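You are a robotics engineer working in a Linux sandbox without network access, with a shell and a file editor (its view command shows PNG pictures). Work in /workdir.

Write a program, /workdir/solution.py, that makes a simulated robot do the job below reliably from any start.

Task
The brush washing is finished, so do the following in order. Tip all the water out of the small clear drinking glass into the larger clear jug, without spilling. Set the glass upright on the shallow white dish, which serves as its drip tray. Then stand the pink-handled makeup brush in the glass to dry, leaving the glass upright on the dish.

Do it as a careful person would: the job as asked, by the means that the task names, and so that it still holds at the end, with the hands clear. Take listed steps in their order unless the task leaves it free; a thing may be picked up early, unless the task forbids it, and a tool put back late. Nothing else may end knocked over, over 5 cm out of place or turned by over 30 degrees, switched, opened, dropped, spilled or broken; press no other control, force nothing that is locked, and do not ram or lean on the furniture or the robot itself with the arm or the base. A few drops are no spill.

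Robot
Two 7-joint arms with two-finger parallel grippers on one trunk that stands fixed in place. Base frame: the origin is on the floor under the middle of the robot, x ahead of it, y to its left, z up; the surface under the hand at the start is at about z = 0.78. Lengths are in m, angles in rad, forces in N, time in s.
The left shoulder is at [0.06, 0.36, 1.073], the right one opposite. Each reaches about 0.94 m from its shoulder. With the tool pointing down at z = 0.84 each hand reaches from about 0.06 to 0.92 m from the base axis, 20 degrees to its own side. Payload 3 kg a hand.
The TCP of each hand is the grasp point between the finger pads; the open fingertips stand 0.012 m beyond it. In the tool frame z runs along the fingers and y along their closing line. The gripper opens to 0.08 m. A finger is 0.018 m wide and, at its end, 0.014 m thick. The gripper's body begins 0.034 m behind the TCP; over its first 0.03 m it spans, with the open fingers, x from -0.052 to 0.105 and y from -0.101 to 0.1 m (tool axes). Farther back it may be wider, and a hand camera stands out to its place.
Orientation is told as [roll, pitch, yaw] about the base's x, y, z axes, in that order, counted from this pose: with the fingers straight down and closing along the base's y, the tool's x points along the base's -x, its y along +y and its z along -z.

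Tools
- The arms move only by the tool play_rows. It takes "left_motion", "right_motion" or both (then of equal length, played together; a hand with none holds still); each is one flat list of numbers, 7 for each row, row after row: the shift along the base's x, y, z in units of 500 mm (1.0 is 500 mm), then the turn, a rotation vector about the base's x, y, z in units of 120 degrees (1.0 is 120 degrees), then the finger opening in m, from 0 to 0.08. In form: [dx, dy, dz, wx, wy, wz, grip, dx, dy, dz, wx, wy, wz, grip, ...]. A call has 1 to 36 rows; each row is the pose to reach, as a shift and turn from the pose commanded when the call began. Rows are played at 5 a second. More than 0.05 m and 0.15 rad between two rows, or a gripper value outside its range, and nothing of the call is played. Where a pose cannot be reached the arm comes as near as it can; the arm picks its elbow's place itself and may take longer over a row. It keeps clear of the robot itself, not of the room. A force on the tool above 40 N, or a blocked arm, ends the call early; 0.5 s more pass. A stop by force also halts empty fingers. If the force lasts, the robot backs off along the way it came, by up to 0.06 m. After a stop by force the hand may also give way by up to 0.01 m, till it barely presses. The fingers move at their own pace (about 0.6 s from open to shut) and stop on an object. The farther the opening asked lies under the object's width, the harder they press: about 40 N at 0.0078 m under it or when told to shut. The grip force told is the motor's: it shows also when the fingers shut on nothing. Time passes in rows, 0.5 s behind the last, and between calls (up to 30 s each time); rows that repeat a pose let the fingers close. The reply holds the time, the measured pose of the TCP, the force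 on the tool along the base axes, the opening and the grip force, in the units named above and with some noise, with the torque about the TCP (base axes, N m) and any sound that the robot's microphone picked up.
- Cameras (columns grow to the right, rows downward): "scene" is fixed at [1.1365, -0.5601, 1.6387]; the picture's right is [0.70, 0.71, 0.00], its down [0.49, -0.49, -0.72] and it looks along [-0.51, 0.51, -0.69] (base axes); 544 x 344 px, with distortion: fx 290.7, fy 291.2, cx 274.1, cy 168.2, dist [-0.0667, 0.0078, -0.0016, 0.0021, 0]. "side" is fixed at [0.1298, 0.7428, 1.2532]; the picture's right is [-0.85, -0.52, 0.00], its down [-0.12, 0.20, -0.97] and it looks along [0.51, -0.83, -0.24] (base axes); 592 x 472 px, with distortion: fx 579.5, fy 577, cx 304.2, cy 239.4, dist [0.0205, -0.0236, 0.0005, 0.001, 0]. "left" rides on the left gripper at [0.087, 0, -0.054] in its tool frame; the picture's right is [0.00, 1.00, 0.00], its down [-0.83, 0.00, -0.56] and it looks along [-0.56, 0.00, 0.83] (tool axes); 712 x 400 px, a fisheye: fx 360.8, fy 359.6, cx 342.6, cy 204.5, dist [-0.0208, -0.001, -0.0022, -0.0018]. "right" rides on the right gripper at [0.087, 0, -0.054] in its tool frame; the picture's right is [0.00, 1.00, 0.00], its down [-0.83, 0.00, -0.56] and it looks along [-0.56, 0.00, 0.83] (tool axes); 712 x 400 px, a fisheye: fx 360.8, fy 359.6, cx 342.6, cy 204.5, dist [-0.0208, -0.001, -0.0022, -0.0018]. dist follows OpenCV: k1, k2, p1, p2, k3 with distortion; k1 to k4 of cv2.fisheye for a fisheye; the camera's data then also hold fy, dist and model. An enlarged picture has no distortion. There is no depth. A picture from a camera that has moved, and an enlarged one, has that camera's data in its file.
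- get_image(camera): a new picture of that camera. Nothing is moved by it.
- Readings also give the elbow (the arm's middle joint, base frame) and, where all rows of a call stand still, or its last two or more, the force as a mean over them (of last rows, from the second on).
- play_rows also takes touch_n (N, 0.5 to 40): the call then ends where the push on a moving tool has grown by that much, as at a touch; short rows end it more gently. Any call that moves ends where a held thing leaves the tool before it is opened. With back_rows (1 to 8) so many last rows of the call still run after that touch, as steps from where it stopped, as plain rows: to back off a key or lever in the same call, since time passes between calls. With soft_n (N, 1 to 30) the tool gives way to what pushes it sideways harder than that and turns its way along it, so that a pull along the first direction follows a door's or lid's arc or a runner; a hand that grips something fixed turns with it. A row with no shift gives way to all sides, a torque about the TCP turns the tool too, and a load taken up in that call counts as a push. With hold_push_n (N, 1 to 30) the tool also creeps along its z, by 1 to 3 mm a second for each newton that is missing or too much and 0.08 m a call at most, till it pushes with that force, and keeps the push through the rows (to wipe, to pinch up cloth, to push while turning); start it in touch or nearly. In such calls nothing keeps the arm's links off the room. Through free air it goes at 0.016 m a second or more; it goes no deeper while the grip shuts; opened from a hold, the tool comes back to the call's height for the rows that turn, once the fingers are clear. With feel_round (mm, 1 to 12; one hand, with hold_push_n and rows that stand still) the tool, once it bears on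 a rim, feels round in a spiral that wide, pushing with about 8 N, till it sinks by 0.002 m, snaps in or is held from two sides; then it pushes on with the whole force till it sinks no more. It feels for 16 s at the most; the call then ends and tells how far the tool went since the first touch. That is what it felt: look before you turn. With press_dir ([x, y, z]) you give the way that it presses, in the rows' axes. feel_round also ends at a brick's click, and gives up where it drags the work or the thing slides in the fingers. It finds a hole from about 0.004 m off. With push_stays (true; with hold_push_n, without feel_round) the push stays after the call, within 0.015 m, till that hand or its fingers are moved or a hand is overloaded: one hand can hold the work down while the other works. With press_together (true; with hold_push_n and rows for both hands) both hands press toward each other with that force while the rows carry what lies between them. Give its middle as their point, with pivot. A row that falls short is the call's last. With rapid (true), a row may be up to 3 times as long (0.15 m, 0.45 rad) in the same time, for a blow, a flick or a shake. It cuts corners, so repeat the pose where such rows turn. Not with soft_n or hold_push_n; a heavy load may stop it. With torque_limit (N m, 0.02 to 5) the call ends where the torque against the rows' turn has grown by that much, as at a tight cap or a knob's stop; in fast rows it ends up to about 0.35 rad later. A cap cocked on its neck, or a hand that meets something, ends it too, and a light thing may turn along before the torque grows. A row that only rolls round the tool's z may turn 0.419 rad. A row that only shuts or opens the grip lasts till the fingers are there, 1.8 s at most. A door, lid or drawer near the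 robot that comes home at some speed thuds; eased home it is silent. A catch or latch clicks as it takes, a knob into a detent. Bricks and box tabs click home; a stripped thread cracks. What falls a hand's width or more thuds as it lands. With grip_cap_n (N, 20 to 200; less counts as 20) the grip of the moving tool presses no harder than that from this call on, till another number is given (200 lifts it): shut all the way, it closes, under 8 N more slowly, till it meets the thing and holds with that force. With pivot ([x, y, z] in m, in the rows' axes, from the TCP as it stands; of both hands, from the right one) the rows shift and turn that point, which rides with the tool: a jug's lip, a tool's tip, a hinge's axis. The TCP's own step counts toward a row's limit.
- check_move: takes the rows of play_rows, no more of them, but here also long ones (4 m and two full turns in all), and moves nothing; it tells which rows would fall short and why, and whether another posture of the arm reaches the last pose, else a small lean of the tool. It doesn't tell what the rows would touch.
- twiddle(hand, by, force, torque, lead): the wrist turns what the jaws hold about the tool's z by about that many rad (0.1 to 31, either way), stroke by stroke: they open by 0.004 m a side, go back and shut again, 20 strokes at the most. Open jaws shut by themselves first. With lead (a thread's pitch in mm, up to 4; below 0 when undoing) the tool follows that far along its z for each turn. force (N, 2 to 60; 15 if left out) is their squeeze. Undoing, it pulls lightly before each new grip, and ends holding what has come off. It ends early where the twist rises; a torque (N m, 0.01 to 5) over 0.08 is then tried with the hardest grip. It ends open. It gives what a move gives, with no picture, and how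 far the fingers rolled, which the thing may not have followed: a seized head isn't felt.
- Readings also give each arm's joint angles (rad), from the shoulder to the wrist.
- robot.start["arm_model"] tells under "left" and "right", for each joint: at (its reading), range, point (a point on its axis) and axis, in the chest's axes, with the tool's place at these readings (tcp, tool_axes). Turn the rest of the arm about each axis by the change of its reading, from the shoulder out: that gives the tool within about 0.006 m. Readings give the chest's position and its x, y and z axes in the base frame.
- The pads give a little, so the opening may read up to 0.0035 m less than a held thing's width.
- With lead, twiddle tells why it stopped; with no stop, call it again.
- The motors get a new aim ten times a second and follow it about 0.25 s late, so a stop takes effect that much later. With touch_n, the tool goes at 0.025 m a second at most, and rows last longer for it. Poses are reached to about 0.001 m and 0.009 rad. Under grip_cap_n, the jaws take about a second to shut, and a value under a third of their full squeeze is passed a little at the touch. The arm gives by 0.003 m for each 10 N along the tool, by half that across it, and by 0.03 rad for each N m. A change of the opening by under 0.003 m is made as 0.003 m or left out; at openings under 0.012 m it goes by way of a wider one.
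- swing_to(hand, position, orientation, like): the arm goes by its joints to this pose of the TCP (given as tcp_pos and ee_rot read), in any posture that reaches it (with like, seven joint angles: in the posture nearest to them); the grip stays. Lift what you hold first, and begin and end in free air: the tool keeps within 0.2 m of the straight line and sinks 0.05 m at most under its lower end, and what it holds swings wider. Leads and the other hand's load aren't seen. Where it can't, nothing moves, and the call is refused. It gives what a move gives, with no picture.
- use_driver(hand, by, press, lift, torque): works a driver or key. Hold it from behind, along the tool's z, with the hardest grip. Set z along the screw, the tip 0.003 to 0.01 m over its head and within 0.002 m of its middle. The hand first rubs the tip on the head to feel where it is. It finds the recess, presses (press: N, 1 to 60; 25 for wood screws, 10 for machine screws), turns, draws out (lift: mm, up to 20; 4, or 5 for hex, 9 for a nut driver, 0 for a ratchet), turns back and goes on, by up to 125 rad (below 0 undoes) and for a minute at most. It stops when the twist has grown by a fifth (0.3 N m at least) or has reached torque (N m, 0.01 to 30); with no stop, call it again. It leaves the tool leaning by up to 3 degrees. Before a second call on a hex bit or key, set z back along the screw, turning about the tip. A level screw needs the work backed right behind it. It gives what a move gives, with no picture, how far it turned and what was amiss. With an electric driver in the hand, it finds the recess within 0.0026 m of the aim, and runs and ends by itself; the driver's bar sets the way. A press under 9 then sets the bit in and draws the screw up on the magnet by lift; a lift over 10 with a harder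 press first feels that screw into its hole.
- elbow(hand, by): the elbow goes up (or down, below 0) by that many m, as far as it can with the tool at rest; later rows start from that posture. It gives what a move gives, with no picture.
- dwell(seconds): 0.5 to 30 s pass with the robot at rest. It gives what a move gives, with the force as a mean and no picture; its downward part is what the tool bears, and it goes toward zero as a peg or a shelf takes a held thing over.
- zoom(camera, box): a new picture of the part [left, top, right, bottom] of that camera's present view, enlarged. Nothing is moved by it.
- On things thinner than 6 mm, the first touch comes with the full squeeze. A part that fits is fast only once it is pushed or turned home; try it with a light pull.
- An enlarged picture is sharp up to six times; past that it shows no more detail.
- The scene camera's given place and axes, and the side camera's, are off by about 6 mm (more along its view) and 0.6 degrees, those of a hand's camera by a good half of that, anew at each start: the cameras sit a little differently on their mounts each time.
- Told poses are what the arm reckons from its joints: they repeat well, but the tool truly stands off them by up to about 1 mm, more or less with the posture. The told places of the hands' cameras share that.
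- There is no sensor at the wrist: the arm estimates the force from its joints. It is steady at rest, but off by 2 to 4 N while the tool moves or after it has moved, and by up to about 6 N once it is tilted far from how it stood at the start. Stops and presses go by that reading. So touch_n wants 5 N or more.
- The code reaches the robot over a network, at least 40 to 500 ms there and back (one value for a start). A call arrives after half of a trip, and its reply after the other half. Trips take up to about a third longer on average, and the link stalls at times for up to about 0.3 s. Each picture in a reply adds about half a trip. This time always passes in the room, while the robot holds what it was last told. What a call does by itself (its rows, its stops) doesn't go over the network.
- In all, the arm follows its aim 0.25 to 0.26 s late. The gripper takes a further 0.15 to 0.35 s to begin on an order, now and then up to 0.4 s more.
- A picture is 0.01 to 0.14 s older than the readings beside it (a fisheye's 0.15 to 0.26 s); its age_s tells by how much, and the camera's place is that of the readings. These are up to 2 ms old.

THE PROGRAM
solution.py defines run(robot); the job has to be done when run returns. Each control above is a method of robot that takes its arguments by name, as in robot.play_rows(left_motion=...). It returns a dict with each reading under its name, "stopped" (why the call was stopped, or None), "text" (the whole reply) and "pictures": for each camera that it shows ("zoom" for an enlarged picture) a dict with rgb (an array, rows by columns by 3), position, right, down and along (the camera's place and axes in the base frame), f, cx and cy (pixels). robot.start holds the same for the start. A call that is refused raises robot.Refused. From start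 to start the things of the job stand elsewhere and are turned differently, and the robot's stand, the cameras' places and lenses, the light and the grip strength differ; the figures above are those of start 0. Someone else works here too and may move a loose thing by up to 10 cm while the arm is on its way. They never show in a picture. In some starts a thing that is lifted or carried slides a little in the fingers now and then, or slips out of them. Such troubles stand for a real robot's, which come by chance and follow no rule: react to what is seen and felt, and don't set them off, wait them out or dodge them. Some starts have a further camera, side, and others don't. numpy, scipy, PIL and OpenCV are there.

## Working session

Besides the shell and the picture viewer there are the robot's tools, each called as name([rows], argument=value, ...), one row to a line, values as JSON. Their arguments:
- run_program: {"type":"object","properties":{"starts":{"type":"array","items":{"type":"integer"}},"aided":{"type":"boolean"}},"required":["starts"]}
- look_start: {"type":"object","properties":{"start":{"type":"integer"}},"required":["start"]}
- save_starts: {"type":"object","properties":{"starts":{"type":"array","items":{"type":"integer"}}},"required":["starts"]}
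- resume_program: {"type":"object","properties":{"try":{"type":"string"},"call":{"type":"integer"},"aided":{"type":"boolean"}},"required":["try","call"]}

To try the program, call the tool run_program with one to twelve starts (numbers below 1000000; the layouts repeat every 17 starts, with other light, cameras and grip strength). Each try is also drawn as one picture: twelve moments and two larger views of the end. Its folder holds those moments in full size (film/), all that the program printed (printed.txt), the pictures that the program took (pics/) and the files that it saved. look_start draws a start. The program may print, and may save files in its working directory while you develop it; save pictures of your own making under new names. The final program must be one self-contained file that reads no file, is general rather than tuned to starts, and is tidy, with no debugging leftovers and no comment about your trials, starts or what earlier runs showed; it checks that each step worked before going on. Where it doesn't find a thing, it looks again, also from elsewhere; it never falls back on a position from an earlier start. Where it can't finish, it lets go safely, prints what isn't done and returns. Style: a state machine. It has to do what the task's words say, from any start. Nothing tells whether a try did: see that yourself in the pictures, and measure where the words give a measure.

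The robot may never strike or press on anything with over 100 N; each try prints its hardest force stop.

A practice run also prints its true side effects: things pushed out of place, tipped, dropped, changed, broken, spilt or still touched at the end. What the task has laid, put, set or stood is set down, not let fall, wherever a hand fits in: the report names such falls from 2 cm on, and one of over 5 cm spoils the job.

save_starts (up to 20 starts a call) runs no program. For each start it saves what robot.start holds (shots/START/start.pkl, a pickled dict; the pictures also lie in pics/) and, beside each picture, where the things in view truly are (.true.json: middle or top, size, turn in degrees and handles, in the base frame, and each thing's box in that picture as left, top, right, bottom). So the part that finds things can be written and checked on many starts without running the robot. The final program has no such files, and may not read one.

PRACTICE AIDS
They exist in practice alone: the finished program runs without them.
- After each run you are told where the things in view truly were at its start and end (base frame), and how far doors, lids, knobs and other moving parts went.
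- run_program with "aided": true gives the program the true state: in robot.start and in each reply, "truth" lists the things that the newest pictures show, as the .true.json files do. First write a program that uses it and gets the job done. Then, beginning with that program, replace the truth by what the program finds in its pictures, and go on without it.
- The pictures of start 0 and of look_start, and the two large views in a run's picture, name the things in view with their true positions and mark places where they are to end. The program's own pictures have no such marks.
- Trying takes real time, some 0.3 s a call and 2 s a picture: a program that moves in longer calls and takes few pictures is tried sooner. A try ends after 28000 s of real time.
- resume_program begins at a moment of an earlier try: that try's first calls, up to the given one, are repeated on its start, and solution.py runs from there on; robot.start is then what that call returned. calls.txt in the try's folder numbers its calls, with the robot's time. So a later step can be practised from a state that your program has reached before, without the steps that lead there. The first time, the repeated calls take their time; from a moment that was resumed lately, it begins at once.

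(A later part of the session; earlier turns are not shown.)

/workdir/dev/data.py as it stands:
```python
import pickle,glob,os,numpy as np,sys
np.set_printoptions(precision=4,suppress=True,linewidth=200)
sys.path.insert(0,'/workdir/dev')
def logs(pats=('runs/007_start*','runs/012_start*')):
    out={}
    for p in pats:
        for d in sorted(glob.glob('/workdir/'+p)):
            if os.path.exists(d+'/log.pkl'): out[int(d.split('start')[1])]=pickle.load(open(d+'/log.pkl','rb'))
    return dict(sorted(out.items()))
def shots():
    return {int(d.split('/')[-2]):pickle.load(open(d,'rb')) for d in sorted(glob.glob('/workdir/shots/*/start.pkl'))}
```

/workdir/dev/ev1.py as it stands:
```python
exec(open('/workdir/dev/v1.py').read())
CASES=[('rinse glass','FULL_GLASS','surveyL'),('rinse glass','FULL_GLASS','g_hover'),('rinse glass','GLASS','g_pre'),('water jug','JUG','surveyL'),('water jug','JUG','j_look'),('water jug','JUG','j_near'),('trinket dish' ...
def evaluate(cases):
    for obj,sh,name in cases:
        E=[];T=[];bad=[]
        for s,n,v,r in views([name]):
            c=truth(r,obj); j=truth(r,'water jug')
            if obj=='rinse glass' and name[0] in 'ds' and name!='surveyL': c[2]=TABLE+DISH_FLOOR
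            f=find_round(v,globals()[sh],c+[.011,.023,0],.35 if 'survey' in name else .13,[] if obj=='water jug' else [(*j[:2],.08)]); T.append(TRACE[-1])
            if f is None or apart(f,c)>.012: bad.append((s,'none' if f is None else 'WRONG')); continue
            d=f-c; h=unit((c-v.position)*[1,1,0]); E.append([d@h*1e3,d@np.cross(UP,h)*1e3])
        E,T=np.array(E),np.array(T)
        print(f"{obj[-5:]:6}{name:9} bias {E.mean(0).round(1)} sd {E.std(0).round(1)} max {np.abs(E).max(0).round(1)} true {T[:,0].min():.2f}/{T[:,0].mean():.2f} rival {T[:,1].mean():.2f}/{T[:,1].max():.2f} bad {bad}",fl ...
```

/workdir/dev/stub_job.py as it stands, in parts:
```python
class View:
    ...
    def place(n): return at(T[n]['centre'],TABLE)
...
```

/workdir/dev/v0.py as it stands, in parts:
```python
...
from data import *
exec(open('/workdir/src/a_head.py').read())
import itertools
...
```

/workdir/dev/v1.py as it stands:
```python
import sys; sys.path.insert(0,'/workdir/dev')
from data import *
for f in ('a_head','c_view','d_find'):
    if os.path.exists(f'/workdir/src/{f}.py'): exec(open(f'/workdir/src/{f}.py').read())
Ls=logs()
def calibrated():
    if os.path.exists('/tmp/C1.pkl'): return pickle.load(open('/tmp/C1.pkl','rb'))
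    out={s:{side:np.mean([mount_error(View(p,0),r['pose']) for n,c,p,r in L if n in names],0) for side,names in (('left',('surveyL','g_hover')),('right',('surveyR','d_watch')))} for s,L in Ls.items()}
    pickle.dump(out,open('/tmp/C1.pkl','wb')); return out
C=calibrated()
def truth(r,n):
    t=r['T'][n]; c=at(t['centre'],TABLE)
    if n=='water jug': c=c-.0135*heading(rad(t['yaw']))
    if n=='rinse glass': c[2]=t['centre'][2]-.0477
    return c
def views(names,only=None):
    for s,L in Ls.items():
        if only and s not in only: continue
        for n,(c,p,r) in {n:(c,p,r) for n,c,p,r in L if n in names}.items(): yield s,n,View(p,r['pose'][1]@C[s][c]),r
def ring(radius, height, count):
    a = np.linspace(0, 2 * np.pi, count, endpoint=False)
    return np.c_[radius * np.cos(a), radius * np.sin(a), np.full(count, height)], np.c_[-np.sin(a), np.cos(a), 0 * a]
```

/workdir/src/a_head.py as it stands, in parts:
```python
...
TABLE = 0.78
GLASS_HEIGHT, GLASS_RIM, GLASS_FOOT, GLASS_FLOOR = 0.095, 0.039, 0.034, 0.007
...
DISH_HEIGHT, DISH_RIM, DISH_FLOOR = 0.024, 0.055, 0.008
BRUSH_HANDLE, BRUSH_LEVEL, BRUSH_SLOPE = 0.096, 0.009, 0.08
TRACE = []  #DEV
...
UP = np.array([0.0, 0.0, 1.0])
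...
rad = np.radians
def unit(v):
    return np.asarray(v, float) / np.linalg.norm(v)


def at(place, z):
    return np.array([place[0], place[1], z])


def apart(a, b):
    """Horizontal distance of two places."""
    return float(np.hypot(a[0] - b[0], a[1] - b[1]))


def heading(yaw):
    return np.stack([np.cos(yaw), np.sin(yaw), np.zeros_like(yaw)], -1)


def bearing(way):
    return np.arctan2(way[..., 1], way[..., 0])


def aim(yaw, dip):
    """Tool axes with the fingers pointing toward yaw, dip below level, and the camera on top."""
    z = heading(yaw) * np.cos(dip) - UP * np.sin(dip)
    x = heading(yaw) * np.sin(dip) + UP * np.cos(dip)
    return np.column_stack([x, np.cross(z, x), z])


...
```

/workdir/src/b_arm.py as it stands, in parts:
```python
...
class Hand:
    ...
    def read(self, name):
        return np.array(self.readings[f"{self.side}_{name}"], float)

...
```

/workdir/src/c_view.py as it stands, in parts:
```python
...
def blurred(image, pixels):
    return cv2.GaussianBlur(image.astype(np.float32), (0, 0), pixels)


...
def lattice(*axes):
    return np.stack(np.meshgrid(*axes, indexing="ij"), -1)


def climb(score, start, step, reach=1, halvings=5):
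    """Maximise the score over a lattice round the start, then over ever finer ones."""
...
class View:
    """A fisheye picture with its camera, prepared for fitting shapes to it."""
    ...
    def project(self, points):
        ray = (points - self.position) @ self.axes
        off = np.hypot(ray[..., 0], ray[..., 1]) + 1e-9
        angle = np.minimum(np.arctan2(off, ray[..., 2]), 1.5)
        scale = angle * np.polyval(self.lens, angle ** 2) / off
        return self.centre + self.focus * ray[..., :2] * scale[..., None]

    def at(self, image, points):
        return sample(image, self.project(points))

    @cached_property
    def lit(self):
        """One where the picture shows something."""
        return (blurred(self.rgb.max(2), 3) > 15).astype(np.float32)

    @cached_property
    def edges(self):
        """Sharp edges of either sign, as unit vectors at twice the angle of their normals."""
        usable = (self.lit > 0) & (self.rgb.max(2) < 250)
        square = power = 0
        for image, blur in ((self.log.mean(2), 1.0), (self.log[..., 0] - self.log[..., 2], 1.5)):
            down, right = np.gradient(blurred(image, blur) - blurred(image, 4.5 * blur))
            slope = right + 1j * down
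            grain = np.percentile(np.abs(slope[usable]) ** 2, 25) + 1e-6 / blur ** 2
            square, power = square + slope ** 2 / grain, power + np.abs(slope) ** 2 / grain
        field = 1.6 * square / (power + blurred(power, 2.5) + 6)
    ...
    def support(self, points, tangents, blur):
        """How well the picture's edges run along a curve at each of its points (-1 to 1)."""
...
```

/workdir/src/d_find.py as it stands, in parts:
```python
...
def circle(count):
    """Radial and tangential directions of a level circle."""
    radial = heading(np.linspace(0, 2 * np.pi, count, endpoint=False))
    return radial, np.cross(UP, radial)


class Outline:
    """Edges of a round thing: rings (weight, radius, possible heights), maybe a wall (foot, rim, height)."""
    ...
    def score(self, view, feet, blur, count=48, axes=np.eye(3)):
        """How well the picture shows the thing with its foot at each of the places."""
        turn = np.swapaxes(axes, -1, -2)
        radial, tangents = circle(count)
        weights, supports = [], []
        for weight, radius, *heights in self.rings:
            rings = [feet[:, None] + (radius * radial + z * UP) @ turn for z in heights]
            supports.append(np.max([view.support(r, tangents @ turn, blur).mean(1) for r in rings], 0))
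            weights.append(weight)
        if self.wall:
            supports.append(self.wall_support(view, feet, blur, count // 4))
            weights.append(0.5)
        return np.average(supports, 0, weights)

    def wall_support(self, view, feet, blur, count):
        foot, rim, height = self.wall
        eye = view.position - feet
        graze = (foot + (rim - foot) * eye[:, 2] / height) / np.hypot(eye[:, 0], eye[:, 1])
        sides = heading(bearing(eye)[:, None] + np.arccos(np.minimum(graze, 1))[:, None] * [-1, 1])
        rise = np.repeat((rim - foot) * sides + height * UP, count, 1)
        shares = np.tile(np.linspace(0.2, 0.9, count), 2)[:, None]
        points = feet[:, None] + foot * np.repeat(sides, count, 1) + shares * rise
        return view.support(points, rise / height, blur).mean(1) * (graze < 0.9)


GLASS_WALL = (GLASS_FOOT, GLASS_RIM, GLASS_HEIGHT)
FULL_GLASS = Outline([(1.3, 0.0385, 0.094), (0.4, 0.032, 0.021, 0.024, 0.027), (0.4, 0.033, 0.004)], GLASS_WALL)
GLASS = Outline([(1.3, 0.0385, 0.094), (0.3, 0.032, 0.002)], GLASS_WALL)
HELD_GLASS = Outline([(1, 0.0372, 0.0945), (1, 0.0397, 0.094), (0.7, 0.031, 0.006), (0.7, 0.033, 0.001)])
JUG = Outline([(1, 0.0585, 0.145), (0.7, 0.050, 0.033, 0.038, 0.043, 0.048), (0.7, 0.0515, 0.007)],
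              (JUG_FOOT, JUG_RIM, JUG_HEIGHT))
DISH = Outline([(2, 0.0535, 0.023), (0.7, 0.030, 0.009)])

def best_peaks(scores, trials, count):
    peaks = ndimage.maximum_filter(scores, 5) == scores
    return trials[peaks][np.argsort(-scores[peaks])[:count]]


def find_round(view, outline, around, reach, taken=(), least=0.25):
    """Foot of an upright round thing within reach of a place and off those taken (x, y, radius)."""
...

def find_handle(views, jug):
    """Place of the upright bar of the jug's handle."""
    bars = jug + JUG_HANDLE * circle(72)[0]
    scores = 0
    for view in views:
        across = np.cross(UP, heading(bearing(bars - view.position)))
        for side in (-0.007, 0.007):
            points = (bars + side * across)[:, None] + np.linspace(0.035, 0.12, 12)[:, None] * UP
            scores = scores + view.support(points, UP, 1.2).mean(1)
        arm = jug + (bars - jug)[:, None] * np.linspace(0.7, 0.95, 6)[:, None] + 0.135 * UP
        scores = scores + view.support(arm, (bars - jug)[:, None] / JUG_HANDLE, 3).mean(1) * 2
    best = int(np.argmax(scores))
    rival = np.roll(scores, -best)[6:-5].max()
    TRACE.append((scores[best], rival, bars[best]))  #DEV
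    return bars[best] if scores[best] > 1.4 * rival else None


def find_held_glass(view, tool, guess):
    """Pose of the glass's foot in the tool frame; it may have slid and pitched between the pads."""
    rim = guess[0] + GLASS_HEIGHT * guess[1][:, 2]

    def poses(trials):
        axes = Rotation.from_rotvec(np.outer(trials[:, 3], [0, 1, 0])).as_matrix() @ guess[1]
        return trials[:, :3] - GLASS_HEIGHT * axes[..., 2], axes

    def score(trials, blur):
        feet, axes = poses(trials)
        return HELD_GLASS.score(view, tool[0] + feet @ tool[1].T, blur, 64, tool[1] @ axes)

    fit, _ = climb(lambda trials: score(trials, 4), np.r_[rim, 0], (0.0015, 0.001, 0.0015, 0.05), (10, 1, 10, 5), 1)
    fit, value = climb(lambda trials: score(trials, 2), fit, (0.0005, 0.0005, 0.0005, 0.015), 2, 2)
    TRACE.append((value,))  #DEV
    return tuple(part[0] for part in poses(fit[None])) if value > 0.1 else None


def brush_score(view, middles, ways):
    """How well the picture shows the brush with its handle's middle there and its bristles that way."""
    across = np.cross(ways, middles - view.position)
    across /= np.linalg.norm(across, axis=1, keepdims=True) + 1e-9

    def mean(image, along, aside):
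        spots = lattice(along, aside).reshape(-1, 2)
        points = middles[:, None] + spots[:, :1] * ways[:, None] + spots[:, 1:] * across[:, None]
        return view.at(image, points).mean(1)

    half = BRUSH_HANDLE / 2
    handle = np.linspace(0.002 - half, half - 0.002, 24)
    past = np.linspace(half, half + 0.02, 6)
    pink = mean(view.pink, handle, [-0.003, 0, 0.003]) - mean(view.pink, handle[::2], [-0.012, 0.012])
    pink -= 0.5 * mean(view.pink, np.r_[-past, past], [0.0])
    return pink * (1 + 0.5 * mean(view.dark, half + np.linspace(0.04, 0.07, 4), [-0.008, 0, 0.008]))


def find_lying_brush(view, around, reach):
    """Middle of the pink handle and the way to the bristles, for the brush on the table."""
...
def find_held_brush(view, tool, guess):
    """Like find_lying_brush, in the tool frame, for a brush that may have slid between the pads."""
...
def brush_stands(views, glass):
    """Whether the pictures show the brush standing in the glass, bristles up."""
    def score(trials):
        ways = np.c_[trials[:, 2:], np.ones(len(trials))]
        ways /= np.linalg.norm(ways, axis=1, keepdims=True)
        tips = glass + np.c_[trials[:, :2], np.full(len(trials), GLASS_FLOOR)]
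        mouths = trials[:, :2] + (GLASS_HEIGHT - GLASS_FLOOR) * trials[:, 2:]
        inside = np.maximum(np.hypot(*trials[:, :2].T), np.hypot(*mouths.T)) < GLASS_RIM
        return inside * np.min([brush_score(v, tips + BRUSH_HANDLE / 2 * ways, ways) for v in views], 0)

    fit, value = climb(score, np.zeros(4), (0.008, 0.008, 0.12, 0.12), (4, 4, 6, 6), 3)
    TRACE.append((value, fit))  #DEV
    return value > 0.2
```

```bash
cd /workdir; python3 - <<'E'
s=open('src/c_view.py').read()
s=s.replace('''    @cached_property
    def colours(self):''','''    def strike(self, points):
        """Rub out the edges along a curve that is accounted for."""
        kept = np.ones(self.rgb.shape[:2], np.uint8)
        cv2.polylines(kept, [np.round(self.project(points)).astype(np.int32)], False, 0, 4)
        self.edges *= kept[..., None]
        self.blurred_edges.clear()

    @cached_property
    def colours(self):''')
s=s.replace('''    @cached_property
    def pink(self):''','''    @cached_property
    def bare(self):
        """One where the picture looks like the bare table top."""
        redness, blueness, lightness = np.moveaxis(blurred(self.colours, 1.5), 2, 0)
        return ((np.hypot(redness, blueness) < 0.09) & (lightness > -0.45)).astype(np.float32)

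    @cached_property
    def pink(self):''')
open('src/c_view.py','w').write(s)
s=open('src/d_find.py').read()
a=s.index('    def wall_support'); b=s.index('GLASS_WALL =')
s=s[:a]+'''    def sides(self, view, feet, count):
        """Points and directions of the two lines where the view grazes the wall."""
        foot, rim, height = self.wall
        eye = view.position - feet
        graze = (foot + (rim - foot) * eye[:, 2] / height) / np.hypot(eye[:, 0], eye[:, 1])
        radial = heading(bearing(eye)[:, None] + np.arccos(np.minimum(graze, 1))[:, None] * [-1, 1])
        radial = np.repeat(radial, count, 1)
        rise = (rim - foot) * radial + height * UP
        shares = np.tile(np.linspace(0.15, 0.95, count), 2)[:, None]
        return feet[:, None] + foot * radial + shares * rise, rise / height * (graze < 0.9)[:, None, None]

    def strike(self, view, foot):
        """Rub out the thing's edges, so that they aren't taken for those of another."""
        radial = heading(np.linspace(0, 2 * np.pi, 49))
        for _, radius, *heights in self.rings:
            for z in heights:
                view.strike(foot + radius * radial + z * UP)
        if self.wall:
            for side in np.split(self.sides(view, foot[None], 8)[0][0], 2):
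                view.strike(side)


'''+s[b:]
s=s.replace('''            supports.append(self.wall_support(view, feet, blur, count // 4))
''','''            points, rise = self.sides(view, feet, count // 4)
            supports.append((view.support(points, rise, blur) * rise[..., 2]).mean(1))
''')
s=s.replace('[(1, 0.0372, 0.0945), (1, 0.0397, 0.094), (0.7, 0.031, 0.006), (0.7, 0.033, 0.001)]','[(1, 0.0364, 0.095), (0.7, 0.0305, 0.006)]')
a=s.index('def best_peaks'); b=s.index('def find_handle')
s=s[:a]+'''def find_round(view, outline, around, reach, least=0.24):
    """Foot of an upright round thing that stands on the table, within reach of a place."""
    step = np.linalg.norm(view.position - around) / 110
    span = np.arange(-reach, reach, step)
    feet = around + lattice(span, span, [0.0])[:, :, 0]
    scores = outline.score(view, feet.reshape(-1, 3), 2, 16).reshape(feet.shape[:2])
    peaks = ndimage.maximum_filter(scores, 5) == scores
    feet, scores = feet[peaks], scores[peaks]
    on_table = view.at(view.bare, feet[:, None] + 0.085 * circle(24)[0]).mean(1) > 0.2
    fits = [climb(lambda trials: outline.score(view, trials, 1.2), foot, step / 2, (2, 2, 0), 3)
            for foot in feet[np.argsort(-scores * on_table)[:4]] if on_table.any()]
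    foot, score = max(fits, key=lambda fit: fit[1], default=(None, 0))
    TRACE.append((score, max((other for place, other in fits if apart(place, foot) > 0.02), default=0)))  #DEV
    return foot if score > least else None


def place_near_glass(view, foot):
    """Refine the foot of a glass close to the camera, judging its distance by its size."""
    fit, _ = climb(lambda trials: NEAR_GLASS.score(view, trials, 2, 96), foot, 0.001, 4, 3)
    return at(fit, foot[2])


'''+s[b:]
s=s.replace('HELD_GLASS =','NEAR_GLASS = Outline([(1.3, 0.0378, 0.0945), (0.3, 0.032, 0.003)], GLASS_WALL)\nHELD_GLASS =')
s=s.replace('''    fit, _ = climb(lambda trials: score(trials, 4), np.r_[rim, 0], (0.0015, 0.001, 0.0015, 0.05), (10, 1, 10, 5), 1)
    fit, value = climb(lambda trials: score(trials, 2), fit, (0.0005, 0.0005, 0.0005, 0.015), 2, 2)
''','''    fit, _ = climb(lambda trials: score(trials, 5), np.r_[rim, 0], (0.002, 0.002, 0.002, 0.06), (7, 1, 7, 3), 2)
    fit, value = climb(lambda trials: score(trials, 3), fit, (0.0007, 0.0005, 0.0007, 0.015), 2, 2)
''')
s=s.replace('''    handle = np.linspace(0.002 - half, half - 0.002, 24)
    past = np.linspace(half, half + 0.02, 6)
''','''    handle = (BRUSH_HANDLE - 0.004) * np.linspace(0, 1, 24) ** 1.5 - half + 0.002
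    past = np.linspace(half, half + 0.02, 6)
''').replace("pink -= 0.5 * mean(view.pink, np.r_[-past, past], [0.0])","pink -= 0.7 * mean(view.pink, np.r_[-past, past], [0.0])")
s=s.replace("< GLASS_RIM\n","< GLASS_RIM + 0.003\n").replace("return value > 0.2\n","return value > 0.15\n")
s=s.replace('''def brush_score(''','''def water_tint(view, foot, axes):
    """How much bluer a glass that leans forward is in its lowest corner than at the sides of its wall."""
    radial = heading(bearing(axes.T @ -UP) + np.array([-1.1, -0.9, -0.25, 0, 0.25, 0.9, 1.1]))
    colours = view.at(blurred(view.colours, 2), foot + lattice_points(radial) @ axes.T)
    return colours


def find_clutter(views):
    """Places of the coloured or dark things that stand on the table."""
    spots = lattice(np.arange(0.2, 1.1, 0.005), np.arange(-0.75, 0.75, 0.005), [TABLE + 0.015])[:, :, 0]
    seen, plain, bare = np.zeros((3, *spots.shape[:2]), bool)
    for view in views:
        redness, blueness, lightness = np.moveaxis(view.at(view.colours, spots), 2, 0)
        shown = view.at(view.lit, spots) > 0.99
        seen |= shown
        plain |= shown & (redness < 0.2) & (blueness > -0.25) & (lightness > -0.8)
        bare |= view.at(view.bare, spots) > 0.99
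    behind_edge = np.cumsum(bare, 0) > 10
    return np.unique(np.round(spots[seen & ~plain & behind_edge][:, :2] / 0.02), axis=0) * 0.02


def brush_score(''')
open('src/d_find.py','w').write(s)
s=open('src/a_head.py').read().replace("0.096, 0.009, 0.08","0.096, 0.010, 0.09"); open('src/a_head.py','w').write(s)
s=open('dev/ev1.py').read()
s=s.replace("            f=find_round(v,globals()[sh],c+[.011,.023,0],.35 if 'survey' in name else .13,[] if obj=='water jug' else [(*j[:2],.08)]); T.append(TRACE[-1])",
"""            if obj!='water jug': JUG.strike(v,j+[.002,.001,0])
            if c[2]>TABLE+.004: DISH.strike(v,truth(r,'trinket dish')+[.001,.001,0])
            f=find_round(v,globals()[sh],c+[.011,.023,0],.35 if 'survey' in name else .13); T.append(TRACE[-1])
            if f is not None and obj=='rinse glass' and name in('g_pre','d_back'): f=place_near_glass(v,f)""")
s=s.replace("('trinket dish','DISH','d_nearR'),","('trinket dish','DISH','d_nearR'),('trinket dish','DISH','s_watch'),('trinket dish','DISH','s_upL'),('water jug','JUG','g_hover'),('water jug','JUG','surveyR'),('trinket dish','DISH','surveyL'),")
open('dev/ev1.py','w').write(s)
E
cat > /tmp/p.py <<'E'
exec(open('/workdir/dev/ev1.py').read())
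evaluate(CASES)
E
cat > /tmp/q.py <<'E'
exec(open('/workdir/dev/v1.py').read())
out=[]
for s in Ls:
    V=list(views(['surveyL','surveyR','g_hover'],[s])); r=V[0][3]; j=truth(r,'water jug')
    for v in V: JUG.strike(v[2],j)
    f=find_handle([v[2] for v in V],j); t=TRACE[-1]
    out.append((s,round(float(t[0]/t[1]),2),int((np.degrees(bearing(t[2]-j))-r['T']['water jug']['yaw']+180)%360-180)))
print(out)
for name in ('s_hoverL','s_nearL'):
  E=[]
  for s,n,v,r in views([name]):
    PRE=rad(10); G=aim(np.pi,np.pi/2-PRE)@np.diag([-1,-1,1]); w=G.T@unit(heading(0.)+.09*UP); g=((.048-.114)*w,w)
    f=find_held_brush(v,r['other'],g); p,Q=r['other']; t=r['T']['makeup brush']
    if f is None: print(s,'none',TRACE[-1]); continue
    E.append([*(f[0]+.0385*f[1]-Q.T@(t['centre']-p))*1e3,np.degrees(np.cross(w,f[1])[1]),TRACE[-1][0]])
  E=np.array(E); print(name,'bias',E.mean(0).round(2),'sd',E.std(0).round(2),'max',np.abs(E).max(0).round(1),'min',E[:,4].min().round(2))
# false brush
F=[]
for s,n,v,r in views(['surveyR','surveyL']):
    B=r['T']['makeup brush']; c=at(B['centre'],TABLE+.01); h=heading(rad(B['yaw']))
    m=np.ones(v.pink.shape,np.uint8); cv2.polylines(m,[v.project(np.array([c-.1*h,c+.05*h])).astype(np.int32)],False,0,25); v.pink=v.pink*m
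    find_lying_brush(v,v.position+[.2,0,0],.35); F.append(TRACE[-1][0])
print('false brush',np.sort(F)[-5:])
S=shots(); ims=[]
for s in (2,6,9,10,11,12,13,24):
    V=[v[2] for v in views(['surveyL','surveyR'],[s])]+[View(S[s]['pictures'][k],0) for k in ('left','right')]
    cl=find_clutter(V); sp=lattice(np.arange(1.1,.2,-.004),np.arange(.75,-.75,-.004),[TABLE+.015])[:,:,0]
    im=np.where(sp[...,1:2]>0,V[0].at(V[0].rgb,sp),V[1].at(V[1].rgb,sp)).astype(np.uint8).copy()
    for x,y in cl: cv2.circle(im,(int((.75-y)/.004),int((1.1-x)/.004)),1,(0,255,0),-1)
    ims.append(im)
cv2.imwrite('/tmp/a.png',np.vstack([np.hstack(ims[:4]),np.hstack(ims[4:])])[...,::-1])
E
export OMP_NUM_THREADS=1 OPENBLAS_NUM_THREADS=1; timeout 400 python3 /tmp/p.py > /tmp/o1 2>&1 &
timeout 400 python3 /tmp/q.py; wait; cat /tmp/o1
```

```text
[(1, 2.06, -3), (2, 2.07, 0), (3, 2.92, 3), (4, 1.68, 0), (5, 1.56, 8), (6, 1.64, -1), (7, 1.99, 6), (8, 1.0, -86), (9, 3.44, 7), (10, 1.53, 9), (11, 3.89, 4), (12, 4.72, 4), (13, 5.29, -11), (14, 1.24, 0), (15, 1.09, -6), (16, 1.65, 4), (18, 1.33, 12), (19, 2.4, 0), (20, 4.57, -2), (23, 2.11, 9), (24, 1.05, 5)]
s_hoverL bias [-1.58 -0.23  4.72 -1.4   0.88] sd [1.76 0.6  1.95 1.35 0.01] max [6.  1.5 6.8 3.6 0.9] min 0.86
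s_nearL bias [-4.76 -0.3   3.95 -1.36  1.26] sd [4.74 0.6  3.61 1.29 0.11] max [18.   1.4  6.9  2.9  1.3] min 0.93
false brush [0.3724 0.3787 0.3807 0.3945 0.4081]
glass surveyL   bias [-1.6 -0.6] sd [1.9 2. ] max [5.1 5.3] true 0.40/0.47 rival 0.33/0.41 bad []
glass g_hover   bias [0.  0.8] sd [0.9 1. ] max [1.8 3.2] true 0.43/0.54 rival 0.17/0.25 bad []
glass g_pre     bias [ 3.7 -0.1] sd [2.1 1. ] max [8.5 2.4] true 0.38/0.44 rival 0.23/0.26 bad []
r jug surveyL   bias [ 0.9 -1.7] sd [2.1 1.8] max [4.  6.9] true 0.45/0.52 rival 0.27/0.32 bad []
r jug j_look    bias [1.7 0.7] sd [1.  1.5] max [3.5 3.4] true 0.30/0.38 rival 0.16/0.20 bad []
r jug j_near    bias [0.8 0.4] sd [1.3 1.4] max [2.9 3. ] true 0.28/0.33 rival 0.18/0.21 bad []
 dish surveyR   bias [-1.3 -0.1] sd [1.9 1.7] max [5.3 3.7] true 0.61/0.68 rival 0.25/0.29 bad []
 dish d_watch   bias [-0.4 -0.9] sd [1.8 1.3] max [5.6 3.7] true 0.57/0.69 rival 0.16/0.25 bad []
 dish d_hover   bias [1.1 1.3] sd [1.6 1. ] max [4.6 3.6] true 0.38/0.47 rival 0.19/0.23 bad []
 dish d_nearR   bias [-1.2 -0.7] sd [1.3 1.3] max [3.1 2.7] true 0.29/0.41 rival 0.31/0.41 bad [(7, 'WRONG'), (8, 'WRONG'), (13, 'WRONG'), (15, 'WRONG'), (24, 'WRONG')]
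 dish s_watch   bias [-1.9 -1.1] sd [2.1 1.7] max [6.9 5.3] true 0.53/0.58 rival 0.30/0.36 bad []
 dish s_upL     bias [-1.4 -0.6] sd [1.3 1.3] max [3.5 3.5] true 0.51/0.55 rival 0.23/0.30 bad []
r jug g_hover   bias [2.  1.4] sd [2.7 2.5] max [6.7 8.1] true 0.21/0.45 rival 0.18/0.27 bad [(7, 'none'), (24, 'none')]
r jug surveyR   bias [ 0.1 -0.4] sd [2.9 2.3] max [6.2 5.2] true 0.41/0.53 rival 0.30/0.34 bad []
 dish surveyL   bias [-0.1 -1.4] sd [2.7 2.4] max [6.3 7.8] true 0.54/0.62 rival 0.35/0.43 bad []
 dish d_upR     bias [-1. -0.] sd [1.7 1.4] max [4.3 3.6] true 0.51/0.57 rival 0.36/0.41 bad []
glass d_back    bias [ 4.7 -0. ] sd [2.9 0.9] max [8.7 1.6] true 0.38/0.46 rival 0.21/0.25 bad []
glass d_upR     bias [-0.4 -0.4] sd [2.5 1.3] max [5.1 3.2] true 0.43/0.50 rival 0.25/0.29 bad []
glass s_watch   bias [-2.6 -0.8] sd [3.3 1.4] max [8.6 4. ] true 0.28/0.35 rival 0.24/0.32 bad []
glass s_nearL   bias [-3. -1.] sd [1.6 1.3] max [5.4 2.9] true 0.34/0.38 rival 0.21/0.30 bad []
glass s_upL     bias [ 0.1 -0.3] sd [4.4 1.4] max [6.8 2.8] true 0.22/0.27 rival 0.22/0.29 bad [(4, 'WRONG'), (9, 'none')]
```

View /tmp/a.png

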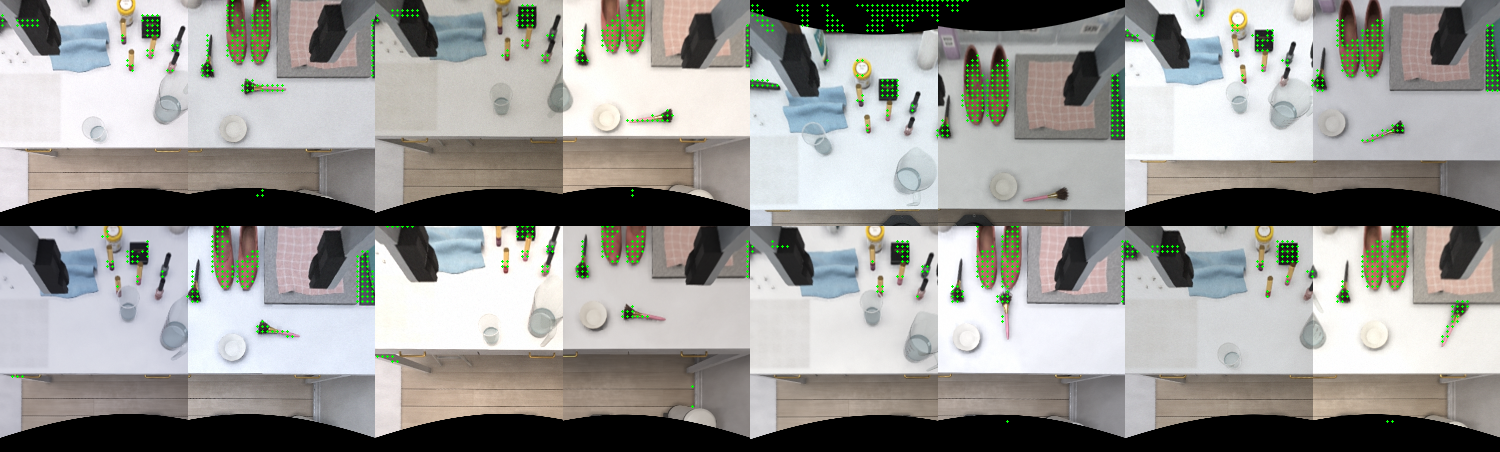

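```bash
cd /workdir && ls -la . src dev && cat src/a_head.py src/c_view.py
```

```text
.:
total 56
drwxr-xr-x  8 agent agent  4096 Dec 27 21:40 .
drwxr-xr-x 22 root  root   4096 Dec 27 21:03 ..
drwxr-xr-x  2 agent agent  4096 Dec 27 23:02 dev
drwxr-xr-x  2 agent agent  4096 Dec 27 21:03 pics
drwxr-xr-x 31 agent agent  4096 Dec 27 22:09 runs
drwxr-xr-x 39 agent agent  4096 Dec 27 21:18 shots
-rw-r--r--  1 agent agent 24504 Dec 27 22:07 solution.py
drwxr-xr-x  2 agent agent  4096 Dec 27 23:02 src
drwxr-xr-x  3 agent agent  4096 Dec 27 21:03 start0

dev:
total 88
drwxr-xr-x 2 agent agent 4096 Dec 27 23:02 .
drwxr-xr-x 8 agent agent 4096 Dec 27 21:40 ..
-rw-r--r-- 1 agent agent  727 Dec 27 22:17 across.py
-rw-r--r-- 1 agent agent  801 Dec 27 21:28 common.py
-rw-r--r-- 1 agent agent  548 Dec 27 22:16 data.py
-rw-r--r-- 1 agent agent 3328 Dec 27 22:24 ev.py
-rw-r--r-- 1 agent agent 1830 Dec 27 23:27 ev1.py
-rw-r--r-- 1 agent agent 1449 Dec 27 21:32 explore.py
-rw-r--r-- 1 agent agent 3468 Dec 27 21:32 kin.py
-rw-r--r-- 1 agent agent  149 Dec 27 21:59 lg.py
-rw-r--r-- 1 agent agent 1733 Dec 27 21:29 meas.py
-rw-r--r-- 1 agent agent 1565 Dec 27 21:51 model.py
-rw-r--r-- 1 agent agent 2259 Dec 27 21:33 proto1.py
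-rw-r--r-- 1 agent agent 2894 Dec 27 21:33 proto_base.py
-rw-r--r-- 1 agent agent  738 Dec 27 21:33 sheet.py
-rw-r--r-- 1 agent agent 8212 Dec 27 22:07 stub_job.py
-rw-r--r-- 1 agent agent  729 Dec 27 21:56 t_slip.py
-rw-r--r-- 1 agent agent 7225 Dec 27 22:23 v0.py
-rw-r--r-- 1 agent agent 1180 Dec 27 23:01 v1.py

src:
total 48
drwxr-xr-x 2 agent agent  4096 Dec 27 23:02 .
drwxr-xr-x 8 agent agent  4096 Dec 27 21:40 ..
-rw-r--r-- 1 agent agent  2788 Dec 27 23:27 a_head.py
-rw-r--r-- 1 agent agent 13664 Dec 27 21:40 b_arm.py
-rw-r--r-- 1 agent agent  6831 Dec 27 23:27 c_view.py
-rw-r--r-- 1 agent agent 10443 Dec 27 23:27 d_find.py
"""Empty the glass into the jug, set it on the dish and stand the pink brush in it.

The left hand takes the glass from the side, tips it forward over the jug and sets it on the dish.
The right hand takes the brush by its ferrule and stands it in the glass, bristles up.
Things are found by fitting their shapes to the pictures of the hand cameras.
Lengths are in m, angles in rad, places in the base frame.
"""
from enum import Enum, auto
from functools import cached_property

import cv2
import numpy as np
from scipy import ndimage, optimize
from scipy.spatial.transform import Rotation

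# ---------------------------------------------------------------------------------------------
# Sizes of the things
# ---------------------------------------------------------------------------------------------

TABLE = 0.78
GLASS_HEIGHT, GLASS_RIM, GLASS_FOOT, GLASS_FLOOR = 0.095, 0.039, 0.034, 0.007
JUG_HEIGHT, JUG_RIM, JUG_FOOT, JUG_HANDLE = 0.145, 0.060, 0.052, 0.095
DISH_HEIGHT, DISH_RIM, DISH_FLOOR = 0.024, 0.055, 0.008
BRUSH_HANDLE, BRUSH_LEVEL, BRUSH_SLOPE = 0.096, 0.010, 0.09
TRACE = []  #DEV

# ---------------------------------------------------------------------------------------------
# Geometry. A pose is a pair: position and rotation matrix (the tool's axes as columns).
# ---------------------------------------------------------------------------------------------

UP = np.array([0.0, 0.0, 1.0])
FINGERS_DOWN = np.diag([-1.0, 1.0, -1.0])
rad = np.radians


def unit(v):
    return np.asarray(v, float) / np.linalg.norm(v)


def at(place, z):
    return np.array([place[0], place[1], z])


def apart(a, b):
    """Horizontal distance of two places."""
    return float(np.hypot(a[0] - b[0], a[1] - b[1]))


def heading(yaw):
    return np.stack([np.cos(yaw), np.sin(yaw), np.zeros_like(yaw)], -1)


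def bearing(way):
    return np.arctan2(way[..., 1], way[..., 0])


def aim(yaw, dip):
    """Tool axes with the fingers pointing toward yaw, dip below level, and the camera on top."""
    z = heading(yaw) * np.cos(dip) - UP * np.sin(dip)
    x = heading(yaw) * np.sin(dip) + UP * np.cos(dip)
    return np.column_stack([x, np.cross(z, x), z])


def turn_between(start, end):
    return Rotation.from_matrix(end @ np.swapaxes(start, -1, -2)).as_rotvec()


def raised(pose, by):
    return pose[0] + by * UP, pose[1]


def blend(a, b, shares):
    """Poses at the given shares of the straight way from pose a to pose b."""
    turns = Rotation.from_rotvec(np.outer(shares, turn_between(a[1], b[1]))).as_matrix()
    return [(a[0] + s * (b[0] - a[0]), t @ a[1]) for s, t in zip(shares, turns)]


def steps_between(a, b, step, swing):
    far = np.linalg.norm(b[0] - a[0]) / step
    return max(1, int(np.ceil(max(far, np.linalg.norm(turn_between(a[1], b[1])) / swing))))


# ---------------------------------------------------------------------------------------------
# Pictures
# ---------------------------------------------------------------------------------------------

# Edges of a finger pad with the gripper open: pairs of ends, in the tool frame.
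PAD_EDGES = 0.001 * np.array([
    [(9.5, 37.5, 8.9), (9.5, 47.0, 9.7)], [(9.5, 48.7, 8.0), (9.5, 48.9, -3.0)],
    [(7.0, 48.7, -4.5), (-7.0, 48.7, -4.3)], [(-9.5, 47.5, -4.5), (-9.5, 41.5, -4.3)],
    [(-9.5, 40.2, -3.3), (-9.5, 40.2, 0.0)], [(-2.5, 37.3, 4.5), (2.0, 36.8, 7.0)]])


def blurred(image, pixels):
    return cv2.GaussianBlur(image.astype(np.float32), (0, 0), pixels)


def sample(image, pixels):
    """Values of the image at the pixels (..., n, 2); zero outside of it."""
    rows = pixels.reshape(-1, pixels.shape[-2], 2).astype(np.float32)
    values = [cv2.remap(image, rows[k:k + 30000], None, cv2.INTER_LINEAR) for k in range(0, len(rows), 30000)]
    return np.concatenate(values).reshape(pixels.shape[:-1] + image.shape[2:])


def lattice(*axes):
    return np.stack(np.meshgrid(*axes, indexing="ij"), -1)


def climb(score, start, step, reach=1, halvings=5):
    """Maximise the score over a lattice round the start, then over ever finer ones."""
    best, step = np.array(start, float), np.array(step, float)
    reach = np.broadcast_to(reach, best.shape)
    for _ in range(60):
        trials = best + step * lattice(*[np.arange(-n, n + 1) for n in reach]).reshape(-1, len(best))
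        values = score(trials)
        if values.max() > values[len(values) // 2]:
            best = trials[np.argmax(values)]
        elif halvings:
            step, halvings = step / 2, halvings - 1
        else:
            break
        reach = np.minimum(reach, 1)
    return best, float(values.max())


class View:
    """A fisheye picture with its camera, prepared for fitting shapes to it."""

    def __init__(self, picture, shift):
        self.rgb = picture["rgb"].astype(np.float32)
        self.log = np.log(self.rgb + 12)
        self.position = picture["position"] + shift
        axes = np.column_stack([picture["right"], picture["down"], picture["along"]])
        self.axes = Rotation.from_matrix(axes).as_matrix()
        self.focus = np.array([picture["f"], picture["fy"]])
        self.centre = np.array([picture["cx"], picture["cy"]])
        self.lens = np.r_[picture["dist"][::-1], 1]
        self.blurred_edges = {}

    def project(self, points):
        ray = (points - self.position) @ self.axes
        off = np.hypot(ray[..., 0], ray[..., 1]) + 1e-9
        angle = np.minimum(np.arctan2(off, ray[..., 2]), 1.5)
        scale = angle * np.polyval(self.lens, angle ** 2) / off
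        return self.centre + self.focus * ray[..., :2] * scale[..., None]

    def at(self, image, points):
        return sample(image, self.project(points))

    @cached_property
    def lit(self):
        """One where the picture shows something."""
        return (blurred(self.rgb.max(2), 3) > 15).astype(np.float32)

    @cached_property
    def edges(self):
        """Sharp edges of either sign, as unit vectors at twice the angle of their normals."""
        usable = (self.lit > 0) & (self.rgb.max(2) < 250)
        square = power = 0
        for image, blur in ((self.log.mean(2), 1.0), (self.log[..., 0] - self.log[..., 2], 1.5)):
            down, right = np.gradient(blurred(image, blur) - blurred(image, 4.5 * blur))
            slope = right + 1j * down
            grain = np.percentile(np.abs(slope[usable]) ** 2, 25) + 1e-6 / blur ** 2
            square, power = square + slope ** 2 / grain, power + np.abs(slope) ** 2 / grain
        field = 1.6 * square / (power + blurred(power, 2.5) + 6)
        return np.dstack([field.real, field.imag])

    def support(self, points, tangents, blur):
        """How well the picture's edges run along a curve at each of its points (-1 to 1)."""
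        if blur not in self.blurred_edges:
            self.blurred_edges[blur] = blurred(self.edges, blur)
        pixels = self.project(points)
        along = self.project(points + 0.0005 * tangents) - pixels
        twice = 2 * np.arctan2(along[..., 1], along[..., 0])
        field = sample(self.blurred_edges[blur], pixels)
        return -field[..., 0] * np.cos(twice) - field[..., 1] * np.sin(twice)

    def strike(self, points):
        """Rub out the edges along a curve that is accounted for."""
        kept = np.ones(self.rgb.shape[:2], np.uint8)
        cv2.polylines(kept, [np.round(self.project(points)).astype(np.int32)], False, 0, 4)
        self.edges *= kept[..., None]
        self.blurred_edges.clear()

    @cached_property
    def colours(self):
        """Redness, blueness and lightness as log ratios to the white table top."""
        top = lattice(np.arange(0.3, 1.0, 0.02), np.arange(-0.6, 0.6, 0.02), [TABLE]).reshape(-1, 3)
        seen = self.at(self.log, top)
        seen = seen[seen.min(1) > 3]
        white = np.median(seen[seen.sum(1) >= np.percentile(seen.sum(1), 70)], 0)
        red, green, blue = np.moveaxis(self.log - white, 2, 0)
        return np.dstack([red - green, blue - green, (red + green + blue) / 3])

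    @cached_property
    def bare(self):
        """One where the picture looks like the bare table top."""
        redness, blueness, lightness = np.moveaxis(blurred(self.colours, 1.5), 2, 0)
        return ((np.hypot(redness, blueness) < 0.09) & (lightness > -0.45)).astype(np.float32)

    @cached_property
    def pink(self):
        redness, blueness, lightness = np.moveaxis(blurred(self.colours, 0.8), 2, 0)
        return np.clip(np.minimum(redness, 3 * blueness + 0.08) / 0.3, 0, 1) * (lightness > -1.1)

    @cached_property
    def dark(self):
        return np.clip(-self.colours[..., 2] - 0.3, 0, 1) * self.lit


def mount_error(view, pose):
    """How far the camera truly is from its told place (tool axes), judged by the open finger pads."""
    along = PAD_EDGES[:, 1] - PAD_EDGES[:, 0]
    points = (PAD_EDGES[:, 0] + np.linspace(0, 1, 8)[:, None, None] * along).reshape(-1, 3)
    along = np.tile(along, (8, 1))
    points = pose[0] + np.r_[points, points * [1, -1, 1]] @ pose[1].T
    along = np.r_[along, along * [-1, 1, -1]] @ pose[1].T
    outward = (view.project(points + 0.01 * along) - view.project(points))[:, ::-1] * [1, -1]
    outward /= np.linalg.norm(outward, axis=1, keepdims=True)
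    shift = np.zeros(3)
    for blur, reach in ((3, 8), (1.5, 1)):
        light = blurred(np.sqrt(view.rgb.mean(2)), blur)

        def contrast(shifts):
            pixels = view.project(points - (shifts @ pose[1].T)[:, None])
            step = sample(light, pixels + blur * outward) - sample(light, pixels - blur * outward)
            return np.arctan(step / 3).mean(1)

        shift, _ = climb(contrast, shift, 0.0015, reach)
    return shift
```

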